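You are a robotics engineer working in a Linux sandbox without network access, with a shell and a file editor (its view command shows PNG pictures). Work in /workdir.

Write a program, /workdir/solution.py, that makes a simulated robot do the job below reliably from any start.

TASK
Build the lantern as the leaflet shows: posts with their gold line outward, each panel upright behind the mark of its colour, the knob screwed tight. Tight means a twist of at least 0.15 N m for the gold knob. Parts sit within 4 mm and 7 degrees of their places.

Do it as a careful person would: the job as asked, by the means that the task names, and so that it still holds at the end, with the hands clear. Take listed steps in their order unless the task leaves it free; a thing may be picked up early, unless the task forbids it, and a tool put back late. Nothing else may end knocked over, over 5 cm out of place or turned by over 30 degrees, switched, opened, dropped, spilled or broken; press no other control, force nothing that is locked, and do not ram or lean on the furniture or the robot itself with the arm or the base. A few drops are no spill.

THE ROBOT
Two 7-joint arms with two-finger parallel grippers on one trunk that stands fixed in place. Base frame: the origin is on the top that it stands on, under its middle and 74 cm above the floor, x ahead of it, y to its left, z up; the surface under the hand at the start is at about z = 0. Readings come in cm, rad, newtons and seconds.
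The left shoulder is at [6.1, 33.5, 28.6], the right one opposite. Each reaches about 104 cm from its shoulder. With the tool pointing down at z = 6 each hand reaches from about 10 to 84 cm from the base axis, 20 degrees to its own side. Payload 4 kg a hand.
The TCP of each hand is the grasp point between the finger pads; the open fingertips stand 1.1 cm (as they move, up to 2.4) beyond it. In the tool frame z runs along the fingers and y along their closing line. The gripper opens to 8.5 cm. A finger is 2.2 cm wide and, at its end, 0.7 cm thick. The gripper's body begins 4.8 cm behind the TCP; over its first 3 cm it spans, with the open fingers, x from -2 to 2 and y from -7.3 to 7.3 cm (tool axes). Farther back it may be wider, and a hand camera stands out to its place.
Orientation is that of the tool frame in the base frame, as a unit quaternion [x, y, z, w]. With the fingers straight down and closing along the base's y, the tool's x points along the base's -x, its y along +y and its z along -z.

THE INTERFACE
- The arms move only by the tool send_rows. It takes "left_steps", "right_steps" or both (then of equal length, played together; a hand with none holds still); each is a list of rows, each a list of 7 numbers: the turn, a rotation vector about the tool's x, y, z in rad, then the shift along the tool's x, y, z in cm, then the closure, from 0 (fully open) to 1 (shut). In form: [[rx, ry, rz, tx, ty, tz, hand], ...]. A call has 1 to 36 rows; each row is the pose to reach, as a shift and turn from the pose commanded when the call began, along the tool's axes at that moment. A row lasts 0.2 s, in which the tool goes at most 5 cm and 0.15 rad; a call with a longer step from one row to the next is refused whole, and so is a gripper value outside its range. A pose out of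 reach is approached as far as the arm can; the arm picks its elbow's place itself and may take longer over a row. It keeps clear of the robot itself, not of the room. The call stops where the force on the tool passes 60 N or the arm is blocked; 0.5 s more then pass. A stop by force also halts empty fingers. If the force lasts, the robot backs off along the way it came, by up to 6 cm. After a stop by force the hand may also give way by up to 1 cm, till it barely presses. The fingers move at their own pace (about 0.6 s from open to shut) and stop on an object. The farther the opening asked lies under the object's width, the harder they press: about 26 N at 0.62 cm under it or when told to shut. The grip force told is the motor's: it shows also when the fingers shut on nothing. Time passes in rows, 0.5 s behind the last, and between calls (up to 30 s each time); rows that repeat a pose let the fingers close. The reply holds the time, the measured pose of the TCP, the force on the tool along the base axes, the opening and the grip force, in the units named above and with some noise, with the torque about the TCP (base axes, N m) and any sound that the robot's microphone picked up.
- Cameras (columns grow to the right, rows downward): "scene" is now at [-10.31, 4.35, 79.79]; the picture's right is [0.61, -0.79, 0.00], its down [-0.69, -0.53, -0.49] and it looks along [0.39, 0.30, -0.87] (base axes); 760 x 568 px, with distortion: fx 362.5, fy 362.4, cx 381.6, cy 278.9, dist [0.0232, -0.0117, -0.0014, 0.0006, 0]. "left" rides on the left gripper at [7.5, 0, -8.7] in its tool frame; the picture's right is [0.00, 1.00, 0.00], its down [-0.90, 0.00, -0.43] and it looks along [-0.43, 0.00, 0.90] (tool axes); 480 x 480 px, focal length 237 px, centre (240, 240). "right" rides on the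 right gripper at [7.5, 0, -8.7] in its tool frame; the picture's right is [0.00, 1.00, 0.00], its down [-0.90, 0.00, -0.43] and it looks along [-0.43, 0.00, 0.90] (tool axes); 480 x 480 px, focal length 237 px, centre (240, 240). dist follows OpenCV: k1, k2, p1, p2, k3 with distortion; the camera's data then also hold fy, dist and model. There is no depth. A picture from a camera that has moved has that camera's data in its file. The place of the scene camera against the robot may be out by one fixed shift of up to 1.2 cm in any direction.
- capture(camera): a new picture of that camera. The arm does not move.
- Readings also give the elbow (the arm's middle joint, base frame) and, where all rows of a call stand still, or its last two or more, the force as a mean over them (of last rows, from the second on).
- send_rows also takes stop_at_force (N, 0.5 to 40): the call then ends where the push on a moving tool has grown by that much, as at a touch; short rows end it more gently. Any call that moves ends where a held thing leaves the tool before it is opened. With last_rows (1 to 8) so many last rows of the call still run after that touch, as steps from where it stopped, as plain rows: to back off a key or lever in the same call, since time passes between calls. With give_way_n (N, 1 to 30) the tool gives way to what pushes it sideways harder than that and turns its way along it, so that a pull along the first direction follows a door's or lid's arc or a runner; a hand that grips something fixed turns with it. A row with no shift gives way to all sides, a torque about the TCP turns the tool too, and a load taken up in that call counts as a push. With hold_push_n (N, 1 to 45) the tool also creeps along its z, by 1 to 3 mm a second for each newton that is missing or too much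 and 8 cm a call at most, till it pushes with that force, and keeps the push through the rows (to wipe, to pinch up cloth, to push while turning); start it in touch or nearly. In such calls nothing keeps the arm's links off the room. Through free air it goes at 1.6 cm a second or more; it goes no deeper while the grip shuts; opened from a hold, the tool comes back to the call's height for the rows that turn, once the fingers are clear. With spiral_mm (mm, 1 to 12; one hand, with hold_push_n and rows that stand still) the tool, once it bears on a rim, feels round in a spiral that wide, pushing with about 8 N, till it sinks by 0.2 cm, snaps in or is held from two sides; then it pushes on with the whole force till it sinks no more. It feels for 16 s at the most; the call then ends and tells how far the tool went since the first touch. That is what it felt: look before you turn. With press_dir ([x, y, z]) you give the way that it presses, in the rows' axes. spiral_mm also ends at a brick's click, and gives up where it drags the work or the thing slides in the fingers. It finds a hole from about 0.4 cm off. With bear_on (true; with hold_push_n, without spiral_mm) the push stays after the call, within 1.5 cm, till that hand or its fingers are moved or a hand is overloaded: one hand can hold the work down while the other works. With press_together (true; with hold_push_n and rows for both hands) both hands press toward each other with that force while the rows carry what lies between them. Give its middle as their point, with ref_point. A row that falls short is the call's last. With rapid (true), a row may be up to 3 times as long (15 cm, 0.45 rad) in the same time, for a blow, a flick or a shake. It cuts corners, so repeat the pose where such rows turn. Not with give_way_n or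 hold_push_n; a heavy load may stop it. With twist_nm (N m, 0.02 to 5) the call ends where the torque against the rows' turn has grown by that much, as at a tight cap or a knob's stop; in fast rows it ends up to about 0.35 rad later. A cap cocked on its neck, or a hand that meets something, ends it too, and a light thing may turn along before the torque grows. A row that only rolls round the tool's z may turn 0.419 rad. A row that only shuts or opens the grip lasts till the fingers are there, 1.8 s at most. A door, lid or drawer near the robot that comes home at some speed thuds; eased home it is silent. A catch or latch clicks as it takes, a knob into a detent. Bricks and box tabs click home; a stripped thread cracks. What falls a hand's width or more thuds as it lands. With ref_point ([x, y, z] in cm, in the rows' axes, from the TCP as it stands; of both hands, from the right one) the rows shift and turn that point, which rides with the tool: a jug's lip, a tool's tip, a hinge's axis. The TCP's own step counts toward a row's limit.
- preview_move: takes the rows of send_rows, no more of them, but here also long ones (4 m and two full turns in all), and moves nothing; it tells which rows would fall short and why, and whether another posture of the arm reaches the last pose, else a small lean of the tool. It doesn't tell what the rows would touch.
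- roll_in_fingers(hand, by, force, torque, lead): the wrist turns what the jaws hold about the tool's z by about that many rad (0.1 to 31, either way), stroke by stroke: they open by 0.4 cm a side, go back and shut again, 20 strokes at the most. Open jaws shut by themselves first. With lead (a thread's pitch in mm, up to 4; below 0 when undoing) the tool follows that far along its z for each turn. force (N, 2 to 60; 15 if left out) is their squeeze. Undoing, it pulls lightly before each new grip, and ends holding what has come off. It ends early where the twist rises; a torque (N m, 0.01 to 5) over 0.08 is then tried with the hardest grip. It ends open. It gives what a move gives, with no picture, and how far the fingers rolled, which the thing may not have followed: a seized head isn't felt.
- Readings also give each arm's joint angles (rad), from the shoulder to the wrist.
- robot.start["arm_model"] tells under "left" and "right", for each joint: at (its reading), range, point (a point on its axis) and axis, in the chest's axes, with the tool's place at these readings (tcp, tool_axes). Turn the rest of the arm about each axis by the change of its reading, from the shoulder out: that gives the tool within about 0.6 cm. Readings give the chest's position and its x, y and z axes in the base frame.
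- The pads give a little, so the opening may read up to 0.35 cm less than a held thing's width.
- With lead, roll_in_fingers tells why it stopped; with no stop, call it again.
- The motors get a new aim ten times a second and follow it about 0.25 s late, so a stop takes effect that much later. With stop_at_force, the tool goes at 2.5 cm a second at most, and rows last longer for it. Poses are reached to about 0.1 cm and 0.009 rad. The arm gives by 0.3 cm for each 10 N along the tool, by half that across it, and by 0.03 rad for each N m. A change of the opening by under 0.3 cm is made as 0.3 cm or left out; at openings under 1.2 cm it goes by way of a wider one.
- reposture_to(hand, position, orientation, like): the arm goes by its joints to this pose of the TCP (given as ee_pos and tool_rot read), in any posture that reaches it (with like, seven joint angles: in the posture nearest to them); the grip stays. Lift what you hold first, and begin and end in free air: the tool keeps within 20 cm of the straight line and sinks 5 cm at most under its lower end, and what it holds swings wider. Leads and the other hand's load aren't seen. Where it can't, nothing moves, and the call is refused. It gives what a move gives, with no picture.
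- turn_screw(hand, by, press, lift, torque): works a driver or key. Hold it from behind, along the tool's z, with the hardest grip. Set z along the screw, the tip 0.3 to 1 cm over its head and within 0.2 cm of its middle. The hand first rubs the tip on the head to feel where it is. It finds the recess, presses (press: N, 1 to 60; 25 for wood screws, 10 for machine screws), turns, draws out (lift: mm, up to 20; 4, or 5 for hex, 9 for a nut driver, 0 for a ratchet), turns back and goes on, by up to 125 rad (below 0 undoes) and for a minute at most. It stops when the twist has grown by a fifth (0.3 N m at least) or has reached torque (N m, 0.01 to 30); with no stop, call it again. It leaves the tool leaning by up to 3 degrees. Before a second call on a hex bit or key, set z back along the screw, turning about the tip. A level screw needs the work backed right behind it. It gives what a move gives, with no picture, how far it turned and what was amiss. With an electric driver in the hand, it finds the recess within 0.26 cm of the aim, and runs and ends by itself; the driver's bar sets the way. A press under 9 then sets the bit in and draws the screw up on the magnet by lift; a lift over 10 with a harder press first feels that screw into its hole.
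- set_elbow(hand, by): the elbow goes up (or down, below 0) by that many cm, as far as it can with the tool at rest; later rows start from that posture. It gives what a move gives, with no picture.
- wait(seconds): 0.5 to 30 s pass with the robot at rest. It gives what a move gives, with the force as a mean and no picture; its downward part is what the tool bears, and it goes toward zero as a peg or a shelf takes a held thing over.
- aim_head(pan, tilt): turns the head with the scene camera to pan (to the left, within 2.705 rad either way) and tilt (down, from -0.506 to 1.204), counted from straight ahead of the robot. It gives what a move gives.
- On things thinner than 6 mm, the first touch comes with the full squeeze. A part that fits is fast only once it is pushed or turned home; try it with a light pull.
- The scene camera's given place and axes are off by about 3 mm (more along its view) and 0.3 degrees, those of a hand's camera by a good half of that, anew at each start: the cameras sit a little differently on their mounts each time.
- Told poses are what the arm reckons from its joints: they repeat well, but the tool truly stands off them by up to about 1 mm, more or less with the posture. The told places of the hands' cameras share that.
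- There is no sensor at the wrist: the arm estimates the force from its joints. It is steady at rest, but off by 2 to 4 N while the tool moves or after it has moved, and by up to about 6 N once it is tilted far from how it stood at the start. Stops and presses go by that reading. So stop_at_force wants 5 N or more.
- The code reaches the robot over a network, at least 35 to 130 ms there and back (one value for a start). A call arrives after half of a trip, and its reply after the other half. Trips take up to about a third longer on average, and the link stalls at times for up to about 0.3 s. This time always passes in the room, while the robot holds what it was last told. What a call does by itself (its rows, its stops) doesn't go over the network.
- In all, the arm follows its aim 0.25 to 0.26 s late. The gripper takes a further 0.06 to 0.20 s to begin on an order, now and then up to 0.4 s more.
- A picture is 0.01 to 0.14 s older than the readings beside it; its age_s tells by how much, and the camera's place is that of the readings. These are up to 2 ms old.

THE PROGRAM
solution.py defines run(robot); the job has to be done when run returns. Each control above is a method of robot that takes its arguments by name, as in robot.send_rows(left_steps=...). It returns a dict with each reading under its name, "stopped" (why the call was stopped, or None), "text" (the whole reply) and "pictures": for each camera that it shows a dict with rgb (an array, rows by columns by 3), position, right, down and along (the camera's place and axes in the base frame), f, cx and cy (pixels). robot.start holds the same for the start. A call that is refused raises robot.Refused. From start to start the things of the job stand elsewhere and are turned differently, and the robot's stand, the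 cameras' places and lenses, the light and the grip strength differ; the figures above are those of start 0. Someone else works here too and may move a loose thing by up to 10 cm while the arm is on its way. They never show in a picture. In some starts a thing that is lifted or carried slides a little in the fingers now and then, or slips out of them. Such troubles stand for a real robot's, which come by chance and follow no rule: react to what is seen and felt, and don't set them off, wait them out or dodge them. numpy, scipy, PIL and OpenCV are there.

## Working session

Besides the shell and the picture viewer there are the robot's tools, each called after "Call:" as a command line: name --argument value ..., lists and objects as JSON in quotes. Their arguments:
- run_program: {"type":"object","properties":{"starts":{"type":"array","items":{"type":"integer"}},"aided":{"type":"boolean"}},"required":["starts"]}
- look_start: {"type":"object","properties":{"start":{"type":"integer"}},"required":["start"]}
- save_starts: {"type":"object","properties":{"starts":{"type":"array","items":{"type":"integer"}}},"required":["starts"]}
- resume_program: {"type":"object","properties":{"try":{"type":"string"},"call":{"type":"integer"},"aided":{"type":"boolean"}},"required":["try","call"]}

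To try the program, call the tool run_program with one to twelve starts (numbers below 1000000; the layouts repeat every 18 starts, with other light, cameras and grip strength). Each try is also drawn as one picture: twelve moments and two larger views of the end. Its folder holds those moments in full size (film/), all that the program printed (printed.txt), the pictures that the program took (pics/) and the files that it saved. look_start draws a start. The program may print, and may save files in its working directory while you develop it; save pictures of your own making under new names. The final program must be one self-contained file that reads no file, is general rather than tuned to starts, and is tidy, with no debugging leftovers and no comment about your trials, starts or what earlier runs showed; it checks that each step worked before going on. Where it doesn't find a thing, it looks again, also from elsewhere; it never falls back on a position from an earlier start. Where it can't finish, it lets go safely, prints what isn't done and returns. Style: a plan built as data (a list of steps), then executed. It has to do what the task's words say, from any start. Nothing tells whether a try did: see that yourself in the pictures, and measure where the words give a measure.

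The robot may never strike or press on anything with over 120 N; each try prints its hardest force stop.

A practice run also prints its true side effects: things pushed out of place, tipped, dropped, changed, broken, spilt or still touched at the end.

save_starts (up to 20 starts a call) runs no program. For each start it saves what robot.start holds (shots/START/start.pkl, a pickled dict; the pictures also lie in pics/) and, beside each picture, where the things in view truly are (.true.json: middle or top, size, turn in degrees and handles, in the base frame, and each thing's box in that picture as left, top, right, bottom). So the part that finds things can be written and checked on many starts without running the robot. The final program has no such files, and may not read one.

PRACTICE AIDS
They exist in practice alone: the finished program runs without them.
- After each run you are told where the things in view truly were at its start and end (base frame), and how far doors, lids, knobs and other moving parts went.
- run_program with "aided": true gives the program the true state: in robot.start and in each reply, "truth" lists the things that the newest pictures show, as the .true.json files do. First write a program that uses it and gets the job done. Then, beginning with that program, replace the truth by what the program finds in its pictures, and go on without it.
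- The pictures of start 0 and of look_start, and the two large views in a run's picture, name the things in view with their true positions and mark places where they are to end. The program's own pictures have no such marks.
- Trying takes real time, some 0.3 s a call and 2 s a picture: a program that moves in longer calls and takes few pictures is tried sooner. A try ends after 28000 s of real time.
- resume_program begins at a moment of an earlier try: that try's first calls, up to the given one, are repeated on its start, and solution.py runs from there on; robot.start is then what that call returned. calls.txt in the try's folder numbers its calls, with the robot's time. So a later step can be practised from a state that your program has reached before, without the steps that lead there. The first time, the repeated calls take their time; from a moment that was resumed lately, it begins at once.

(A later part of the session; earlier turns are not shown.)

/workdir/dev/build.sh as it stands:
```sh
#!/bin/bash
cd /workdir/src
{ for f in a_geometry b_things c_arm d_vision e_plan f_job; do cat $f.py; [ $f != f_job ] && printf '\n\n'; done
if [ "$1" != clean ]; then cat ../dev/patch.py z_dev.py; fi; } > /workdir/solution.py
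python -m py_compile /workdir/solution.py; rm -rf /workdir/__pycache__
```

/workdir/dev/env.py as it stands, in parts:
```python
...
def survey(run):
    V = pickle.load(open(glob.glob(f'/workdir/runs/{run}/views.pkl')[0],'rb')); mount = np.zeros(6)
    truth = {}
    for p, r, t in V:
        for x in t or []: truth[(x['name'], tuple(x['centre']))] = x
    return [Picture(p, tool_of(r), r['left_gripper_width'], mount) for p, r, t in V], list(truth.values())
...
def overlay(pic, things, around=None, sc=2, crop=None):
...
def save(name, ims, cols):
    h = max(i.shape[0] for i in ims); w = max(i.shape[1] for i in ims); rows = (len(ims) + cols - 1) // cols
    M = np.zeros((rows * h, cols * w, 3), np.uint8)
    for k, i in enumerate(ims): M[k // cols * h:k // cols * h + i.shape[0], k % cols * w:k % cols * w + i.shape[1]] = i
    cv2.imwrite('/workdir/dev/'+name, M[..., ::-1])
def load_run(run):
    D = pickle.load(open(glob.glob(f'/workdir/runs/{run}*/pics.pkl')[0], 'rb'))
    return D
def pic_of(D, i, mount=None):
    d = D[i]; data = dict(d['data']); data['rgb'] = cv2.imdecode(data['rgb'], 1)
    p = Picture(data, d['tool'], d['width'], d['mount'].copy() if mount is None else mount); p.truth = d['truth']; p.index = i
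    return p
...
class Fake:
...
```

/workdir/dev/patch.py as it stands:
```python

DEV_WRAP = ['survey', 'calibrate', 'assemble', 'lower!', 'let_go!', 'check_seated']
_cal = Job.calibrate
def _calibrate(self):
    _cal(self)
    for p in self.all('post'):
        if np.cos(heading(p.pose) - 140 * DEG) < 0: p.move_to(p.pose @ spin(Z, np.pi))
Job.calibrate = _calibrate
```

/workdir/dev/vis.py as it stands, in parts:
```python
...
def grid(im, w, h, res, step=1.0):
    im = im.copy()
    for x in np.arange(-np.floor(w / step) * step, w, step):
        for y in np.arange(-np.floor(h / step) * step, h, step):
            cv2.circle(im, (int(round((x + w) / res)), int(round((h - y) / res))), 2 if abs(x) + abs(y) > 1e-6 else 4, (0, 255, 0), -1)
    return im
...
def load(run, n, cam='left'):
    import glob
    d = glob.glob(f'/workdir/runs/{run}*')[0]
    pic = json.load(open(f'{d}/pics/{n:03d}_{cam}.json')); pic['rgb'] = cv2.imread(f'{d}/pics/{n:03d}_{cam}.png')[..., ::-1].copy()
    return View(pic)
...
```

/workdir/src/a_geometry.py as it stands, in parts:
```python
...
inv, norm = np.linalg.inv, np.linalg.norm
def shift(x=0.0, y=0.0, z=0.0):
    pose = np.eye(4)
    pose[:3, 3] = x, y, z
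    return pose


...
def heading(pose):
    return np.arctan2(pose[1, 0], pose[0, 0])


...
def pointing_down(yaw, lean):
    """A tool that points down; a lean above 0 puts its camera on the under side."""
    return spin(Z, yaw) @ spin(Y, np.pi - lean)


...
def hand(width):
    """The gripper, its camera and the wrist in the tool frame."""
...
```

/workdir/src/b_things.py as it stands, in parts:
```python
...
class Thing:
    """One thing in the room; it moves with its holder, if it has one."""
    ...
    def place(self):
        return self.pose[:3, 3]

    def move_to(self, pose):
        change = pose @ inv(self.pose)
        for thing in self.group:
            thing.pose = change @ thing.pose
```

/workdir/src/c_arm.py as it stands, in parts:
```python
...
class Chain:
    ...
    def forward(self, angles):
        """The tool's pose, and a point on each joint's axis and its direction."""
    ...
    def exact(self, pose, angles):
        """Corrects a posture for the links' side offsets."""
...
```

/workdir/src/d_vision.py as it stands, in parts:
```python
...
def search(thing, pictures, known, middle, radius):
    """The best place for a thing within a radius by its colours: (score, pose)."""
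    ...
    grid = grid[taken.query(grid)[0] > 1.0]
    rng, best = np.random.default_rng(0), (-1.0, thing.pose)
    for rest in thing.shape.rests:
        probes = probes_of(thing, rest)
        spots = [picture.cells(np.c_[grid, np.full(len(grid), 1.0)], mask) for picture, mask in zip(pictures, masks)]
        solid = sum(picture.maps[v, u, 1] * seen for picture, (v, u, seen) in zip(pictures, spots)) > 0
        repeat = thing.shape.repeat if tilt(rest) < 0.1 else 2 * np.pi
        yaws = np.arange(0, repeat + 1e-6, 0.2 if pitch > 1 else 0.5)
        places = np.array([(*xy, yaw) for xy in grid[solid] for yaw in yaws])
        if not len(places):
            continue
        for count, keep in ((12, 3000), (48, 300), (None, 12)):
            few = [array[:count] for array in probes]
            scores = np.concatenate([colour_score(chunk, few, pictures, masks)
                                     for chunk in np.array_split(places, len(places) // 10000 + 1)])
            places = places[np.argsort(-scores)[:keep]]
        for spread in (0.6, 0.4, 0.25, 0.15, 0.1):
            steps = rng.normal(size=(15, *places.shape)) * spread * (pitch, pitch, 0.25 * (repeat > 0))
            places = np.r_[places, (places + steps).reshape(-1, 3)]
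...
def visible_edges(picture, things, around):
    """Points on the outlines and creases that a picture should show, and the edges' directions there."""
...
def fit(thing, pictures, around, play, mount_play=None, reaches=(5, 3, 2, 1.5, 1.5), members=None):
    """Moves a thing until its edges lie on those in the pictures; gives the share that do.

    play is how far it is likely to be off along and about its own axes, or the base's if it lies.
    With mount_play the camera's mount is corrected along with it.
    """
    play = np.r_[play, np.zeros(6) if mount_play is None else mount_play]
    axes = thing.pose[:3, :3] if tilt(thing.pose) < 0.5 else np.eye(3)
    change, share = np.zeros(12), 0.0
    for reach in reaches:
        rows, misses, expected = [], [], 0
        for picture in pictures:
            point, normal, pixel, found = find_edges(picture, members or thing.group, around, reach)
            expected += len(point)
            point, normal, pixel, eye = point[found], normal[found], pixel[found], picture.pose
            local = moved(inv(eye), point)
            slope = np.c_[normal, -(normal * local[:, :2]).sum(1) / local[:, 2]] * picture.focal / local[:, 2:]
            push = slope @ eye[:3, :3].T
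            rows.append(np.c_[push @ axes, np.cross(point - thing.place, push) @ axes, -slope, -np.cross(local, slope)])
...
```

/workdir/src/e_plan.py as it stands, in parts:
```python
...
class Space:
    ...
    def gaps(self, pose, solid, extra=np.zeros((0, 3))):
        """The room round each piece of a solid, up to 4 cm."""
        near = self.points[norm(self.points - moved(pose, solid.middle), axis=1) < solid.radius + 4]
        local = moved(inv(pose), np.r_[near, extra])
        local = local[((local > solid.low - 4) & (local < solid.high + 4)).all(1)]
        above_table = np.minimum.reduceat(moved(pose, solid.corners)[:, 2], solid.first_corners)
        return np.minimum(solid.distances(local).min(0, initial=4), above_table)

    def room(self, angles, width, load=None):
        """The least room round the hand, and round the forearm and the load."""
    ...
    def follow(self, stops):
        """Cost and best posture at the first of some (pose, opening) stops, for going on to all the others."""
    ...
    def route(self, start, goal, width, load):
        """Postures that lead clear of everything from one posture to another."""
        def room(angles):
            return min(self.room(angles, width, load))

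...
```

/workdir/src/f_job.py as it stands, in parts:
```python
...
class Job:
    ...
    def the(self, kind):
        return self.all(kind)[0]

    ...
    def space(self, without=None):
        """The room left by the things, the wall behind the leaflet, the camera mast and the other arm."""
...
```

```bash
cd /workdir; cat > dev/t9.py <<'EOF'
exec(open('/workdir/dev/env.py').read())
D = load_run('011_start2'); job = Job(Fake(2))
job.things = [Thing(k, p) for k, p in pickle.load(open('/tmp/th2.pkl','rb'))]
sp = job.space()
foot = job.the('foot'); out = foot.place[:2] - job.chain.base; bearing = np.arctan2(out[1], out[0])
middle = shift(*(job.chain.base + out * np.clip(norm(out), 27, 60) / norm(out)), 27)
pose = middle @ pointing_down(bearing + np.pi + 2.4, 0)
q = sp.follow([(pose, 8.5)])[1]; q0 = sp.follow([(D[-1]['tool'], 8.5)])[1]
print(q0, job.idle.pose[:3,3])
for a in np.linspace(q0, q, 12):
    P = job.chain.forward(a)[0]
    print(P[:3,3], sp.room(a, 8.5), sp.gaps(P, hand(8.5)))
EOF
python dev/t9.py; tail -4 runs/011_start2/calls.txt | cut -c1-300
```

```text
[ 1.232 -0.178  0.     1.653  0.006  1.663 -2.649] [37.38  4.21 25.98]
[13.998 10.428 42.052] (np.float64(2.0828665391642596), np.float64(5.0)) [4.    3.371 4.    2.13  4.    3.591 4.    2.083 4.    4.    2.945 4.    4.    4.   ]
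[18.254  9.429 41.461] (np.float64(0.06313783389343364), np.float64(2.159430604683118)) [4.    1.319 4.    0.263 3.811 1.089 4.    0.213 2.193 2.047 0.063 3.688 1.74  1.115]
[22.914  9.231 40.71 ] (np.float64(-2.162114836891319), np.float64(0.08929803999858255)) [ 3.604  0.07   3.884 -0.336  1.659 -0.528  2.209 -0.916 -0.197 -1.192 -1.942  1.803  0.001 -2.162]
[27.824  9.927 39.801] (np.float64(-4.086995132584004), np.float64(-3.1173322229308784)) [ 0.85   0.871  1.366  0.62  -0.236  0.02   0.315  0.462 -0.683 -2.993 -0.904 -0.558 -1.31  -4.087]
[32.811 11.584 38.733] (np.float64(-3.463881422398433), np.float64(-0.7931245795302475)) [-0.09  -0.035 -0.635 -0.226 -0.011  0.174 -1.156 -0.339 -0.665 -2.469  1.064 -1.333 -1.33  -3.464]
[37.687 14.232 37.508] (np.float64(-4.546520412454141), np.float64(-3.4409774796684527)) [-0.049  2.114 -0.131  1.866  0.131  0.965 -0.437  1.817 -1.047 -3.175  0.086 -2.007 -2.004 -4.547]
[42.26  17.865 36.128] (np.float64(-1.6290340180993397), np.float64(-3.181246196551626)) [ 0.574  3.472 -0.686  3.222  0.5    2.089 -0.809  2.639  1.506  0.256 -0.032 -0.871 -1.629 -0.763]
[46.337 22.439 34.595] (np.float64(-1.9107775502627504), np.float64(-1.597042252004468)) [ 1.779  2.333  1.345  2.083  0.93   1.299  1.295  1.849  1.064 -0.4    2.88  -1.515 -1.911 -1.387]
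[49.732 27.873 32.912] (np.float64(-3.1475775691760743), np.float64(-3.1116857908161686)) [ 0.565  0.266  0.315  0.17  -0.285  0.395  0.265 -0.241 -0.667 -2.113  1.333 -1.086 -1.408 -3.148]
[52.277 34.05  31.084] (np.float64(-2.9646485045126783), np.float64(-2.285041008278592)) [-0.169  1.087  0.224  1.352  0.33   0.189 -0.758  0.787 -0.116 -1.987 -1.672  1.157  0.642 -2.965]
[53.823 40.821 29.113] (np.float64(-0.003548515997604973), np.float64(1.4852062906372732)) [ 2.883  4.     1.777  4.     2.033  3.746  1.727  4.     2.84   1.835 -0.004  3.983  3.983  0.779]
[54.251 48.008 27.005] (np.float64(3.752874574958212), np.float64(5.0)) [4.    4.    4.    4.    4.    4.    4.    4.    4.    4.    3.753 4.    4.    4.   ]
16 25.8 s reposture_to
17 25.8 s capture
18 28.9 s reposture_to
19 28.9 s capture
```

```bash
cd /workdir; cat >> dev/env.py <<'EOF'
def fake_job(n):
    job = Job(Fake(n)); idle = job.idle
    pose = shift(z=36 - idle.aim[2, 3]) @ idle.aim; out = pose[:2, 3] - idle.chain.base
    pose = shift(*(out * (27 / norm(out) - 1))) @ pose
    q = idle.angles
    for t in np.linspace(0, 1, 10): q = idle.chain.exact(shift(*(pose[:3,3]-idle.aim[:3,3])*t) @ idle.aim, q)
    idle.reply = dict(idle.reply); idle.reply['right_joint angles'] = q; idle.reply['right_ee_pos'] = pose[:3, 3]
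    return job
EOF
sed -i 's/job = Job(Fake(2))/job = fake_job(2)/' dev/t9.py; cat >> dev/t9.py <<'EOF'
print(sp.route(q0, job.chain.exact(pose, q), 8.5, None))
EOF
python dev/t9.py
```

```text
[ 1.232 -0.178  0.     1.653  0.006  1.663 -2.649] [ 23.411 -12.357  36.   ]
[13.998 10.428 42.052] (np.float64(2.0828665391642596), np.float64(5.0)) [4.    3.371 4.    2.13  4.    3.591 4.    2.083 4.    4.    2.945 4.    4.    4.   ]
[18.254  9.429 41.461] (np.float64(0.06313783389343364), np.float64(2.159430604683118)) [4.    1.319 4.    0.263 3.811 1.089 4.    0.213 2.193 2.047 0.063 3.688 1.74  1.115]
[22.914  9.231 40.71 ] (np.float64(-2.162114836891319), np.float64(0.08929803999858255)) [ 3.604  0.07   3.884  0.461  1.659 -0.528  2.209 -0.916 -0.197 -1.192 -1.942  1.803  0.001 -2.162]
[27.824  9.927 39.801] (np.float64(-4.086995132584004), np.float64(-3.1173322229308784)) [ 0.85   1.73   1.366  1.479 -0.236  0.123  0.315  0.462 -0.403 -2.993 -0.202 -0.558 -1.31  -4.087]
[32.811 11.584 38.733] (np.float64(-2.462226284635253), np.float64(-0.7931245795302475)) [ 0.808  2.37  -0.635  2.121  0.035  1.519 -1.156  2.069  0.268 -1.442  1.064 -1.27  -1.242 -2.462]
[37.687 14.232 37.508] (np.float64(-2.0070668408190215), np.float64(-3.4409774796684527)) [ 0.856  3.475  0.605  3.225  0.848  1.752  0.555  2.49   0.828 -0.178  2.828 -2.007 -2.004 -1.236]
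[42.26  17.865 36.128] (np.float64(-1.6290340180993397), np.float64(-3.181246196551626)) [ 1.874  3.472  1.353  3.222  1.024  2.089  1.16   2.639  1.506  0.256  2.973 -0.871 -1.629 -0.763]
[46.337 22.439 34.595] (np.float64(-1.9107775502627504), np.float64(-1.597042252004468)) [ 1.779  2.333  1.345  2.083  0.93   1.299  1.295  1.849  1.064 -0.4    2.88  -1.515 -1.911 -1.387]
[49.732 27.873 32.912] (np.float64(-3.1475775691760743), np.float64(-3.1116857908161686)) [ 0.565  0.266  0.315  0.17  -0.285  0.395  0.265 -0.241 -0.667 -2.113  1.333 -1.086 -1.408 -3.148]
[52.277 34.05  31.084] (np.float64(-2.9646485045126783), np.float64(-2.285041008278592)) [-0.169  1.087  0.224  1.352  0.33   0.189 -0.758  0.787 -0.116 -1.987 -1.672  1.157  0.642 -2.965]
[53.823 40.821 29.113] (np.float64(-0.003548515997604973), np.float64(1.4852062906372732)) [ 2.883  4.     1.777  4.     2.033  3.746  1.727  4.     2.84   1.835 -0.004  3.983  3.983  0.779]
[54.251 48.008 27.005] (np.float64(3.752874574958212), np.float64(5.0)) [4.    4.    4.    4.    4.    4.    4.    4.    4.    4.    3.753 4.    4.    4.   ]Traceback (most recent call last):
  File "/workdir/dev/t9.py", line 13, in <module>
    print(sp.route(q0, job.chain.exact(pose, q), 8.5, None))
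          ~~~~~~~~^^^^^^^^^^^^^^^^^^^^^^^^^^^^^^^^^^^^^^^^^
  File "e_plan", line 136, in route
Trouble: there is no clear way for the arm
```

```bash
cd /workdir; cat >> dev/t9.py <<'EOF'
EOF
sed -i '$d' dev/t9.py; cat >> dev/t9.py <<'EOF'
print(sp.points[norm(sp.points - (42,18,40), axis=1) < 6]); print(job.the('leaflet').pose)
EOF
python dev/t9.py | tail -22
```

```text
[22.914  9.231 40.71 ] (np.float64(-2.162114836891319), np.float64(0.08929803999858255)) [ 3.604  0.07   3.884  0.461  1.659 -0.528  2.209 -0.916 -0.197 -1.192 -1.942  1.803  0.001 -2.162]
[27.824  9.927 39.801] (np.float64(-4.086995132584004), np.float64(-3.1173322229308784)) [ 0.85   1.73   1.366  1.479 -0.236  0.123  0.315  0.462 -0.403 -2.993 -0.202 -0.558 -1.31  -4.087]
[32.811 11.584 38.733] (np.float64(-2.462226284635253), np.float64(-0.7931245795302475)) [ 0.808  2.37  -0.635  2.121  0.035  1.519 -1.156  2.069  0.268 -1.442  1.064 -1.27  -1.242 -2.462]
[37.687 14.232 37.508] (np.float64(-2.0070668408190215), np.float64(-3.4409774796684527)) [ 0.856  3.475  0.605  3.225  0.848  1.752  0.555  2.49   0.828 -0.178  2.828 -2.007 -2.004 -1.236]
[42.26  17.865 36.128] (np.float64(-1.6290340180993397), np.float64(-3.181246196551626)) [ 1.874  3.472  1.353  3.222  1.024  2.089  1.16   2.639  1.506  0.256  2.973 -0.871 -1.629 -0.763]
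[46.337 22.439 34.595] (np.float64(-1.9107775502627504), np.float64(-1.597042252004468)) [ 1.779  2.333  1.345  2.083  0.93   1.299  1.295  1.849  1.064 -0.4    2.88  -1.515 -1.911 -1.387]
[49.732 27.873 32.912] (np.float64(-3.1475775691760743), np.float64(-3.1116857908161686)) [ 0.565  0.266  0.315  0.17  -0.285  0.395  0.265 -0.241 -0.667 -2.113  1.333 -1.086 -1.408 -3.148]
[52.277 34.05  31.084] (np.float64(-2.9646485045126783), np.float64(-2.285041008278592)) [-0.169  1.087  0.224  1.352  0.33   0.189 -0.758  0.787 -0.116 -1.987 -1.672  1.157  0.642 -2.965]
[53.823 40.821 29.113] (np.float64(-0.003548515997604973), np.float64(1.4852062906372732)) [ 2.883  4.     1.777  4.     2.033  3.746  1.727  4.     2.84   1.835 -0.004  3.983  3.983  0.779]
[54.251 48.008 27.005] (np.float64(3.752874574958212), np.float64(5.0)) [4.    4.    4.    4.    4.    4.    4.    4.    4.    4.    3.753 4.    4.    4.   ]
[[38.281 19.543 36.   ]
 [38.281 19.543 39.   ]
 [38.281 19.543 42.   ]
 [40.523 21.537 36.   ]
 [40.523 21.537 39.   ]
 [40.523 21.537 42.   ]
 [42.765 23.53  39.   ]
 [42.765 23.53  42.   ]]
[[ 0.665  0.747  0.    70.915]
 [-0.747  0.665  0.    32.506]
 [ 0.     0.     1.     0.   ]
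 [ 0.     0.     0.     1.   ]]
```

```bash
cd /workdir; cat > dev/t9.py <<'EOF'
exec(open('/workdir/dev/env.py').read())
D = load_run('011_start2'); T = [Thing(k, p) for k, p in pickle.load(open('/tmp/th2.pkl','rb'))]
save('o.png', [overlay(pic_of(D,i), T, sc=1) for i in (2,3,4,5)], 2)
keep=pickle.load(open('/workdir/dev/keep.pkl','rb'))
for s in keep:
    d = dict(keep[s]); print(s, d['leaflet'][:2,3], np.degrees(heading(d['leaflet'])), d['foot'][:2,3], np.degrees(heading(d['carton'])), d['carton'][:2,3])
EOF
python dev/t9.py
```

```text
0 [49.638 40.375] 178.6956616300553 [24.641 40.365] 93.18741986700985 [54.58  -2.517]
1 [72.026 34.112] -44.84815384489261 [47.444 51.093] 48.13930163209487 [44.023 -5.233]
2 [71.655 32.558] -45.91333020755261 [54.23  48.156] 47.99478829753477 [44.07  -5.069]
3 [65.218 27.343] -40.82423744242675 [52.016 47.475] 47.81477698601048 [43.613 -5.176]
4 [66.326 25.627] -42.550691190533975 [52.676 44.176] 48.20626355089314 [43.996 -4.982]
5 [76.282 35.973] -46.49192252209546 [62.589 51.434] 48.13201172904406 [51.112  1.658]
6 [71.913 33.564] -52.82204520641355 [53.195 47.749] 48.08028845332189 [43.506 -5.26 ]
7 [75.518 41.046] -44.51954092787376 [55.04  49.744] 48.403049502301776 [51.026  2.135]
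8 [65.181 26.721] -49.75532941132833 [53.188 53.448] 48.04963856618526 [43.683 -5.07 ]
```

View /workdir/dev/o.png

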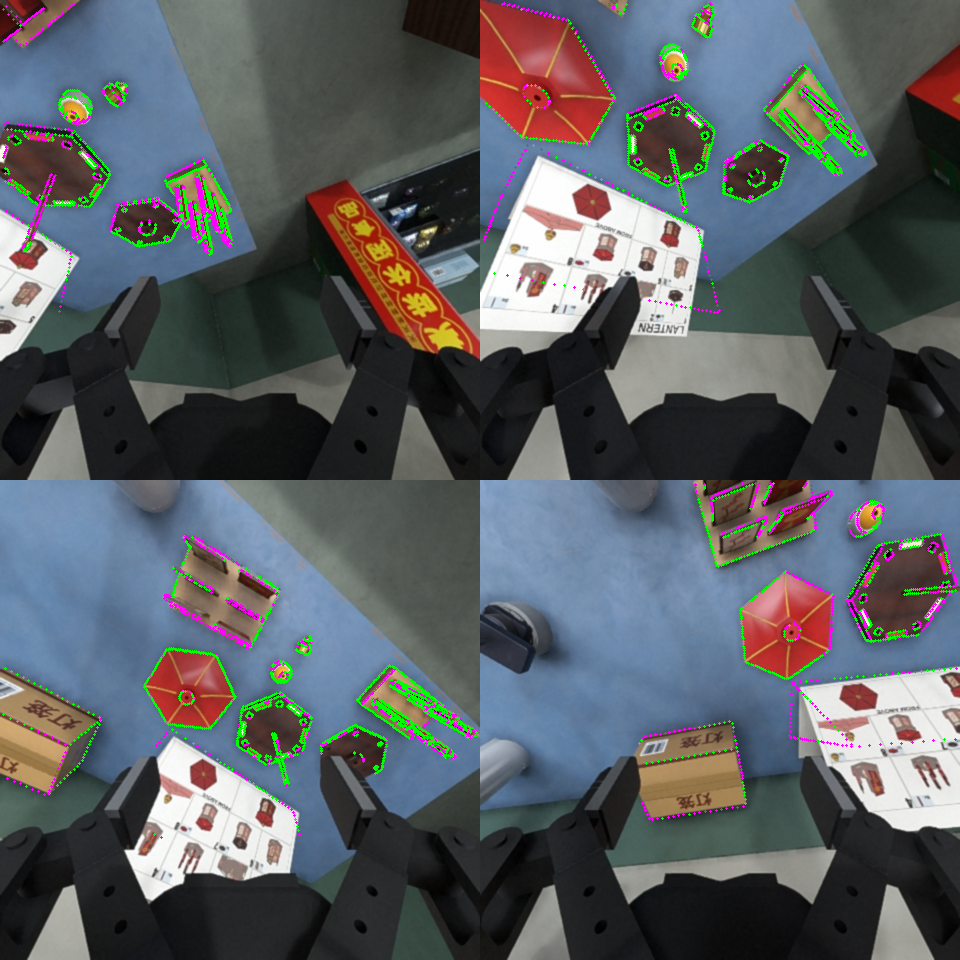

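```bash
cd /workdir; python - <<'EOF'
import re
p='src/d_vision.py'; s=open(p).read()
s=s.replace("""        places = np.array([(*xy, yaw) for xy in grid[solid] for yaw in yaws])
""","""        places = np.array([(*xy, yaw) for xy in grid[solid] for yaw in yaws
                           if thing.kind != "leaflet" or xy @ (np.cos(yaw), np.sin(yaw)) < 0])
""")
s=s.replace("""    change, share = np.zeros(12), 0.0
    for reach in reaches:
""","""    change, share = np.zeros(12), 0.0
    for reach in reaches if pictures else ():
""")
open(p,'w').write(s)
EOF
cat > dev/t9.py <<'EOF'
exec(open('/workdir/dev/env.py').read())
ims=[]
for s in range(9):
    pics, truth = survey('010_start%d'%s)
    th = Thing('leaflet', np.eye(4)); sc, pose = search(th, pics, [], np.array([41,43.]), 68); th.move_to(pose)
    sh = fit(th, pics, [th], (1,1,0,0,0,.1)); print(s, '%.2f %.2f'%(sc, sh), th.place, np.degrees(heading(th.pose)))
    if s in (0,2,5,7):
        best = max(pics, key=lambda p: len(visible_edges(p,[th],[th])[0])); ims.append(overlay(best,[th],sc=1))
save('o.png', ims, 2)
EOF
python dev/t9.py
```

```text
0 0.80 0.24 [48.644 40.301  0.   ] 175.08275923890287
1 0.82 0.52 [70.5   32.571  0.   ] 135.20589676403878
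2 0.81 0.79 [72.691 33.588  0.   ] 134.15382983756945
3 0.83 0.55 [66.857 27.117  0.   ] 138.2613315260956
4 0.83 0.48 [67.445 26.521  0.   ] 134.15942969464493
5 0.77 0.72 [78.214 37.201  0.   ] 137.72985183581358
6 0.80 0.15 [70.961 33.963  0.   ] 121.9283054370797
7 0.82 0.74 [77.035 42.405  0.   ] 136.86712554925134
8 0.85 0.56 [67.58  27.243  0.   ] 134.50009452931795
```

View /workdir/dev/o.png

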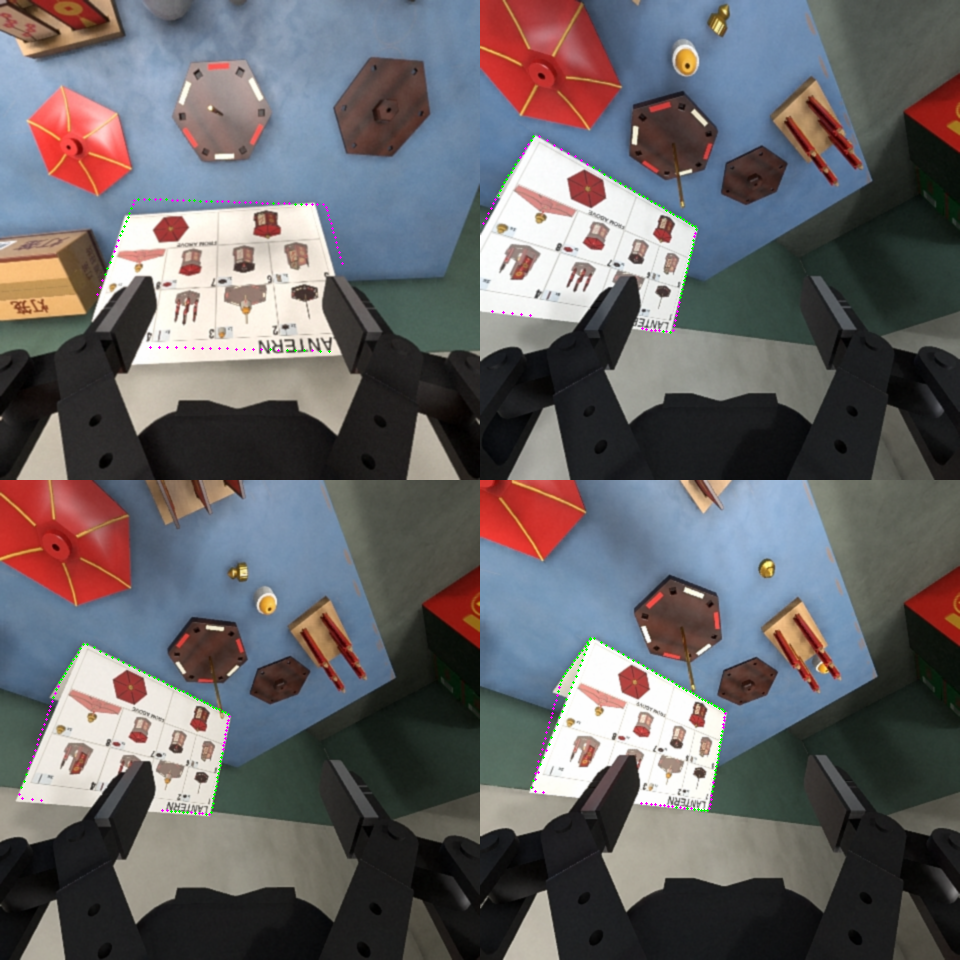

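```bash
cd /workdir; dev/build.sh
```

```text
(no output)
```

Call:
run_program --starts '[3]' --aided true

```text
start 3: the program ran to its end; ended at 873 s after 547 calls; force stops 0; side effects: lantern panel is still touched; picture: runs/012_start3/film.png
truly, at the start (base frame, cm): lantern foot middle [52.1, 47.7, 9.9], turned 53.0 degrees; lantern lamp middle [58.9, 62.2, 2.4], turned 121.0 degrees; lantern post middle [57.7, 83.1, 7.6], turned 132.0 degrees; red lantern panel middle [25.3, 55.4, 6.0], turned -130.0 degrees; lantern post middle [53.6, 79.4, 7.6], turned 132.0 degrees; cream lantern panel middle [19.9, 48.9, 6.0], turned -130.0 degrees; lantern post middle [49.5, 75.7, 7.6], turned 132.0 degrees; red lantern panel middle [28.4, 52.8, 6.0], turned -130.0 degrees; lantern post middle [61.0, 79.4, 7.6], turned 132.0 degrees; cream lantern panel middle [23.0, 46.4, 6.0], turned -130.0 degrees; lantern post middle [57.0, 75.7, 7.6], turned 132.0 degrees; red lantern panel middle [31.4, 50.2, 6.0], turned -130.0 degrees; lantern post middle [52.9, 72.0, 7.6], turned 132.0 degrees; cream lantern panel middle [26.0, 43.8, 6.0], turned -130.0 degrees; lantern crown middle [71.6, 71.4, 1.4], turned -126.0 degrees; lantern roof middle [29.4, 28.9, 2.3], turned -133.0 degrees
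truly, at the end (base frame, cm): lantern foot middle [52.2, 47.6, 9.9], turned 52.0 degrees; lantern lamp middle [52.2, 47.5, 4.4], turned -67.0 degrees; lantern post middle [49.8, 54.2, 7.5], turned 113.0 degrees; red lantern panel middle [57.1, 43.8, 7.4], turned 52.0 degrees; lantern post middle [45.4, 48.4, 7.5], turned 171.0 degrees; cream lantern panel middle [19.9, 48.9, 6.0], turned -130.0 degrees; lantern post middle [54.9, 41.1, 7.4], turned -68.0 degrees; red lantern panel middle [53.3, 53.9, 7.5], turned -8.0 degrees; lantern post middle [56.8, 53.3, 7.5], turned 52.0 degrees; cream lantern panel middle [22.9, 46.4, 6.0], turned -130.0 degrees; lantern post middle [59.2, 46.7, 7.4], turned -8.0 degrees; red lantern panel middle [46.6, 45.1, 7.4], turned 112.0 degrees; lantern post middle [47.9, 41.9, 7.4], turned -128.0 degrees; cream lantern panel middle [47.6, 51.4, 7.8], turned 52.0 degrees; lantern crown middle [71.6, 71.4, 1.4], turned -126.0 degrees; lantern roof middle [29.4, 28.9, 2.3], turned -133.0 degrees
"solution.py", line 1153, in assemble
    self.lower(foot.pose @ seat, catches)
    ~~~~~~~~~~^^^^^^^^^^^^^^^^^^^^^^^^^^^
  File "solution.py", line 1255, in g
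    try: return f(self, *a, **kw)
                ~^^^^^^^^^^^^^^^^
  File "solution.py", line 1116, in lower
    raise Trouble(f"the {self.load[0].kind} does not go into its place")
<run_path>.Trouble: the panel does not go into its place
```

```bash
cd /workdir; sed -n '19,140p' runs/012_start3/log.txt | cut -c1-170
```

```text
  fit knob [4, 5, 6] share 0.75 d [-0.08 -0.09 0.00] [0 0 6] z 0.00 TRUE-est [0.04 0.20 0.05] yaw -0.0 tilt 0
CALIBRATE #19
  fit foot [10, 11, 12] share 0.53 d [0.14 0.24 -0.18] [0 -0 3] z -0.18 TRUE-est [0.24 -0.02 0.23] yaw 0.3 tilt 0
  fit foot [10, 11, 12] share 0.92 d [0.07 -0.15 0.03] [0 0 -3] z -0.15 TRUE-est [0.07 0.01 0.20] yaw 0.5 tilt 0
  fit panel rack [4, 5, 6] share 0.92 d [0.15 0.20 -0.13] [-0 -0 0] z -0.13 
ASSEMBLE #32 lamp
 moves lamp ['3.3@40'] q [-0.17 1.17 0.00 1.02 0.67 1.30 0.91] [-0.73 0.91 0.00 1.63 -0.79 1.03 -0.67] 1.7s
  fit lamp [13, 14] share 0.58 d [0.09 0.10 0.17] [-0 -0 2] z 0.17 TRUE-est [-0.03 0.12 -0.17] yaw -0.0 tilt 0
  fit foot [15, 16] share 0.90 d [-0.01 -0.08 0.01] [0 0 2] z -0.14 TRUE-est [0.02 0.06 0.19] yaw 0.4 tilt 0
  fit lamp [17] share 0.62 d [0.01 0.02 -0.24] [-0 0 0] z 21.66 TRUE-est [0.03 -0.12 0.04] yaw -0.0 tilt 1
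LOWER #55
   #56 send t110 [51.79 48.38 23.25] e [-0.02 0.01 -0.00] F [1 1 -1] w 3.8
   #57 send t111 [51.78 48.38 23.26] e [-0.05 0.03 0.00] F [1 2 -2] w 3.8
   #58 send t112 [51.79 48.39 23.23] e [-0.06 0.05 -0.02] F [1 2 -1] w 3.8
   #59 send t114 [51.85 48.28 23.32] e [-0.02 -0.04 0.05] F [1 2 -1] w 3.8
   #60 send t115 [51.85 48.28 23.31] e [-0.02 -0.04 0.04] F [1 2 -1] w 3.8
   #61 send t116 [51.86 48.27 23.08] e [-0.01 -0.05 0.01] F [1 2 -1] w 3.8
   #62 send t118 [51.89 48.39 22.06] e [0.02 0.07 -0.01] F [3 4 1] w 3.8
   #63 send t125 [51.88 48.33 5.33] e [0.01 0.01 -0.04] F [2 2 -1] w 3.8
   #64 send t127 [51.86 48.36 4.93] e [-0.01 0.04 0.36] F [-1 1 6] w 3.8
LET_GO #64 foot
   #65 send t129 [51.86 48.36 4.92] e [-0.01 0.04 0.35] F [1 1 -1] w 5.79
   #66 send t131 [50.14 52.53 9.89] e [-0.01 0.04 -0.03] F [0 1 -0] w 5.79
CHECK_SEATED #66 lamp
  fit foot [18, 19] share 0.87 d [-0.02 -0.11 0.06] [0 -0 3] z -0.08 TRUE-est [-0.05 0.05 0.13] yaw 0.2 tilt 0
  fit lamp [18, 19] share 0.48 d [0.04 0.00 0.12] [-7 -5 -1] z 2.04 TRUE-est [0.08 -0.04 -0.04] yaw 0.0 tilt 0
ASSEMBLE #70 post
 moves post ['1.0@-10', '1.1@-18', '1.1@-18', '1.3@-18', '1.7@-18', '2.0@0'] q [-0.69 0.73 0.00 1.38 0.01 0.85 -0.06] [-0.12 0.58 0.00 1.71 0.15 0.99 -2.46] 2.1s
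  fit post rack [20, 21] share 0.95 d [0.12 -0.35 -0.11] [0 -0 3] z -0.11 
  agree post rack 0.39
  fit post [20, 21] share 0.69 d [0.09 0.02 -0.00] [0 -0 -7] z 0.79 TRUE-est [0.01 -0.01 0.01] yaw 0.0 tilt 0
  fit foot [22, 23] share 0.92 d [0.00 0.10 -0.01] [0 0 -3] z -0.09 TRUE-est [0.03 -0.02 0.14] yaw 0.4 tilt 0
  agree foot 0.44
  fit post [24] share 0.74 d [0.02 -0.01 -0.03] [0 1 2] z 5.49 TRUE-est [0.02 0.04 0.11] yaw 0.4 tilt 0
LOWER #94
   #95 send t179 [47.99 41.90 14.94] e [-0.01 0.00 0.02] F [0 -1 -0] w 1.56
   #96 send t180 [47.98 41.89 14.92] e [-0.03 -0.01 0.02] F [0 -1 -0] w 1.56
   #97 send t182 [47.99 41.89 14.92] e [-0.04 -0.02 0.02] F [0 -1 -0] w 1.56
   #98 send t182 [47.98 41.89 14.92] e [-0.05 -0.02 0.02] F [0 -1 -0] w 1.56
   #99 send t183 [48.03 41.89 14.65] e [-0.00 -0.02 -0.05] F [-0 -1 -0] w 1.56
   #100 send t186 [48.03 41.89 13.71] e [-0.00 -0.02 0.01] F [1 -2 0] w 1.56
   #101 send t187 [48.02 41.88 13.30] e [-0.01 -0.03 -0.00] F [1 -1 -0] w 1.56
   #102 send t189 [48.04 41.88 12.86] e [0.01 -0.03 0.36] F [-1 -1 0] w 1.56 stopped in row 7 (left hand): TOUCH
LET_GO #102 foot
   #103 send t191 [48.05 41.88 12.86] e [0.01 0.00 0.00] F [-1 -0 -0] w 3.0
   #104 send t193 [49.07 41.14 19.81] e [0.06 0.00 0.06] F [-2 0 -2] w 3.0
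CHECK_SEATED #104 post
  fit foot [25, 26] share 0.94 d [0.08 -0.01 -0.06] [0 0 1] z -0.15 TRUE-est [-0.03 -0.07 0.20] yaw 0.4 tilt 0
  agree foot 0.50
  fit post [25, 26] share 0.82 d [0.03 -0.04 0.06] [1 -1 -13] z 0.51 TRUE-est [-0.01 -0.08 0.09] yaw 1.1 tilt 0
ASSEMBLE #110 post
 moves post ['1.1@-18', '1.1@-18', '1.3@-18', '1.7@-18', '2.1@0'] q [-0.69 0.90 0.00 1.06 0.02 0.86 -0.06] [-0.56 0.65 0.00 1.60 -0.41 0.82 1.48] 1.8s
  fit post rack [27, 28] share 0.98 d [0.08 -0.02 -0.01] [0 -0 -4] z -0.13 
  agree post rack 0.39
  fit post [27, 28] share 0.70 d [0.07 0.01 0.00] [-0 -0 -8] z 0.78 TRUE-est [-0.01 -0.05 0.02] yaw 0.4 tilt 0
  fit foot [29, 30] share 0.88 d [-0.07 -0.03 0.05] [0 -0 0] z -0.10 TRUE-est [-0.01 0.01 0.15] yaw 0.3 tilt 0
  agree foot 0.48
  fit post [31] share 0.82 d [0.04 0.02 0.11] [-0 1 1] z 5.62 TRUE-est [-0.02 -0.02 -0.02] yaw 0.1 tilt 0
LOWER #133
   #134 send t244 [56.04 53.38 14.85] e [0.01 -0.04 0.03] F [2 2 -0] w 1.56
   #135 send t245 [55.98 53.44 14.81] e [-0.04 -0.02 0.01] F [2 1 0] w 1.56
   #136 send t246 [56.12 53.43 14.84] e [0.05 -0.02 0.02] F [2 1 -0] w 1.56
   #137 send t247 [55.96 53.46 14.82] e [-0.02 0.02 0.02] F [2 1 0] w 1.56
   #138 send t248 [55.96 53.46 14.83] e [-0.02 0.02 0.03] F [2 1 0] w 1.56
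   #139 send t249 [55.97 53.48 14.56] e [-0.01 0.04 -0.04] F [2 1 0] w 1.56
   #140 send t252 [56.00 53.48 13.62] e [0.02 0.04 0.02] F [2 2 1] w 1.56
   #141 send t252 [55.99 53.49 13.20] e [0.01 0.05 0.00] F [1 2 -0] w 1.56
   #142 send t254 [56.03 53.46 12.92] e [0.05 0.02 0.52] F [1 2 1] w 1.56 stopped in row 7 (left hand): TOUCH
LET_GO #142 foot
   #143 send t256 [56.03 53.46 12.91] e [0.00 0.00 -0.01] F [0 1 0] w 3.0
   #144 send t258 [54.31 54.87 19.58] e [-0.01 0.08 0.00] F [-1 -0 -0] w 3.0
CHECK_SEATED #144 post
  fit foot [32, 33] share 0.94 d [0.03 -0.01 0.04] [0 0 -2] z -0.06 TRUE-est [-0.03 -0.01 0.11] yaw 0.4 tilt 0
  agree foot 0.48
  fit post [32, 33] share 0.79 d [0.03 0.01 0.08] [-3 -2 -10] z 0.62 TRUE-est [0.00 -0.04 -0.02] yaw 1.0 tilt 0
ASSEMBLE #150 post
 moves post ['1.1@-18', '1.3@-18', '1.7@-18', '2.1@0'] q [-0.78 0.78 0.00 1.33 -0.02 0.72 0.06] [-0.15 0.45 0.00 2.00 0.50 0.67 -1.69] 1.8s
  fit post rack [34, 35] share 0.93 d [0.02 0.02 -0.02] [-0 -0 -1] z -0.15 
  agree post rack 0.45
  fit post [34, 35] share 0.64 d [0.02 -0.02 0.00] [-0 -0 -10] z 0.75 TRUE-est [-0.00 -0.06 0.05] yaw 0.5 tilt 0
  fit foot [36, 37] share 0.90 d [0.00 0.05 -0.07] [0 -0 -0] z -0.13 TRUE-est [0.00 -0.04 0.18] yaw 0.4 tilt 0
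  agree foot 0.42
  fit post [38] share 0.83 d [-0.00 0.01 0.07] [-0 -0 2] z 5.52 TRUE-est [-0.00 -0.00 0.08] yaw 0.2 tilt 0
LOWER #173
   #174 send t306 [45.09 48.16 14.92] e [-0.02 -0.04 0.00] F [0 -1 -1] w 1.56
   #175 send t307 [45.10 48.17 14.90] e [-0.03 -0.06 -0.01] F [-0 -1 -2] w 1.56
   #176 send t308 [45.16 48.25 14.89] e [0.02 -0.01 -0.04] F [-1 -2 -1] w 1.56
   #177 send t309 [45.10 48.18 15.00] e [0.01 -0.02 0.04] F [-1 -2 -2] w 1.56
   #178 send t310 [45.10 48.18 15.00] e [0.01 -0.02 0.04] F [-1 -2 -2] w 1.56
   #179 send t311 [45.06 48.20 14.75] e [-0.03 -0.00 -0.01] F [-1 -2 -1] w 1.56
   #180 send t314 [45.11 48.20 13.80] e [0.02 -0.00 0.04] F [-2 -2 -0] w 1.56
   #181 send t314 [45.12 48.18 13.39] e [0.03 -0.02 0.03] F [-2 -1 0] w 1.56
   #182 send t316 [45.11 48.21 12.97] e [0.02 0.01 0.41] F [-2 -1 1] w 1.56 stopped in row 7 (left hand): TOUCH
LET_GO #182 foot
   #183 send t318 [45.11 48.21 12.97] e [0.00 0.00 0.00] F [-2 -1 1] w 3.0
   #184 send t320 [44.88 46.05 19.63] e [0.03 -0.06 -0.01] F [0 0 -1] w 3.0
CHECK_SEATED #184 post
  fit foot [39, 40] share 0.95 d [-0.00 0.02 0.03] [0 -0 0] z -0.10 TRUE-est [0.02 -0.05 0.15] yaw 0.4 tilt 0
  agree foot 0.43
  fit post [39, 40] share 0.77 d [0.08 0.06 0.09] [2 -2 -6] z 0.59 TRUE-est [0.06 -0.02 0.01] yaw -0.2 tilt 0
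ASSEMBLE #190 post
 moves post ['1.3@-18', '1.7@-18', '2.1@0'] q [-0.69 0.78 0.00 1.33 0.02 0.72 -0.06] [-0.41 0.84 0.00 1.20 -0.28 1.27 2.22] 1.4s
  fit post rack [41, 42] share 0.85 d [0.01 0.01 0.02] [-0 -0 -1] z -0.13 
  agree post rack 0.41
  fit post [41, 42] share 0.70 d [0.08 -0.02 0.00] [-0 -0 -4] z 0.77 TRUE-est [0.00 -0.09 0.03] yaw 0.2 tilt 0
  fit foot [43, 44] share 0.92 d [-0.02 -0.03 0.05] [-0 0 1] z -0.05 TRUE-est [0.01 -0.02 0.10] yaw 0.4 tilt 0
  agree foot 0.43
  fit post [45] share 0.79 d [0.02 0.02 0.15] [-0 1 -2] z 5.56 TRUE-est [-0.04 0.03 -0.06] yaw 0.5 tilt 1
LOWER #213
   #214 send t370 [59.10 47.06 14.93] e [0.01 -0.05 -0.03] F [1 -0 1] w 1.56
   #215 send t371 [59.06 47.16 14.95] e [-0.03 0.00 -0.03] F [1 -1 1] w 1.56
   #216 send t372 [59.12 47.07 15.00] e [0.00 -0.03 0.01] F [0 -1 -0] w 1.56
   #217 send t374 [59.03 47.14 14.92] e [-0.06 -0.00 -0.03] F [-0 -1 0] w 1.56
   #218 send t374 [59.03 47.14 14.91] e [-0.06 -0.00 -0.04] F [-0 -1 0] w 1.56
   #219 send t376 [59.06 47.17 14.77] e [-0.03 0.03 0.02] F [-0 -1 0] w 1.56
   #220 send t378 [59.10 47.18 14.39] e [0.01 0.04 0.64] F [-1 -0 0] w 1.56 stopped in row 7 (left hand): TOUCH
   #221 send t378 [59.12 47.15 14.84] e [0.03 0.01 -0.04] F [0 -0 -1] w 1.56
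   #222 send t380 [59.19 47.05 14.84] e [-0.00 -0.09 -0.04] F [0 -0 -1] w 1.56
   #223 send t380 [59.18 47.08 14.72] e [-0.01 -0.06 -0.03] F [1 -1 -1] w 1.56
   #224 send t383 [59.15 47.06 13.64] e [-0.04 -0.08 -0.11] F [-1 0 -0] w 1.56
   #225 send t384 [59.21 47.08 13.32] e [0.02 -0.06 -0.03] F [-1 -0 1] w 1.56
   #226 send t386 [59.18 47.08 13.05] e [-0.01 -0.06 0.50] F [-1 -1 -0] w 1.56 stopped in row 7 (left hand): TOUCH
```

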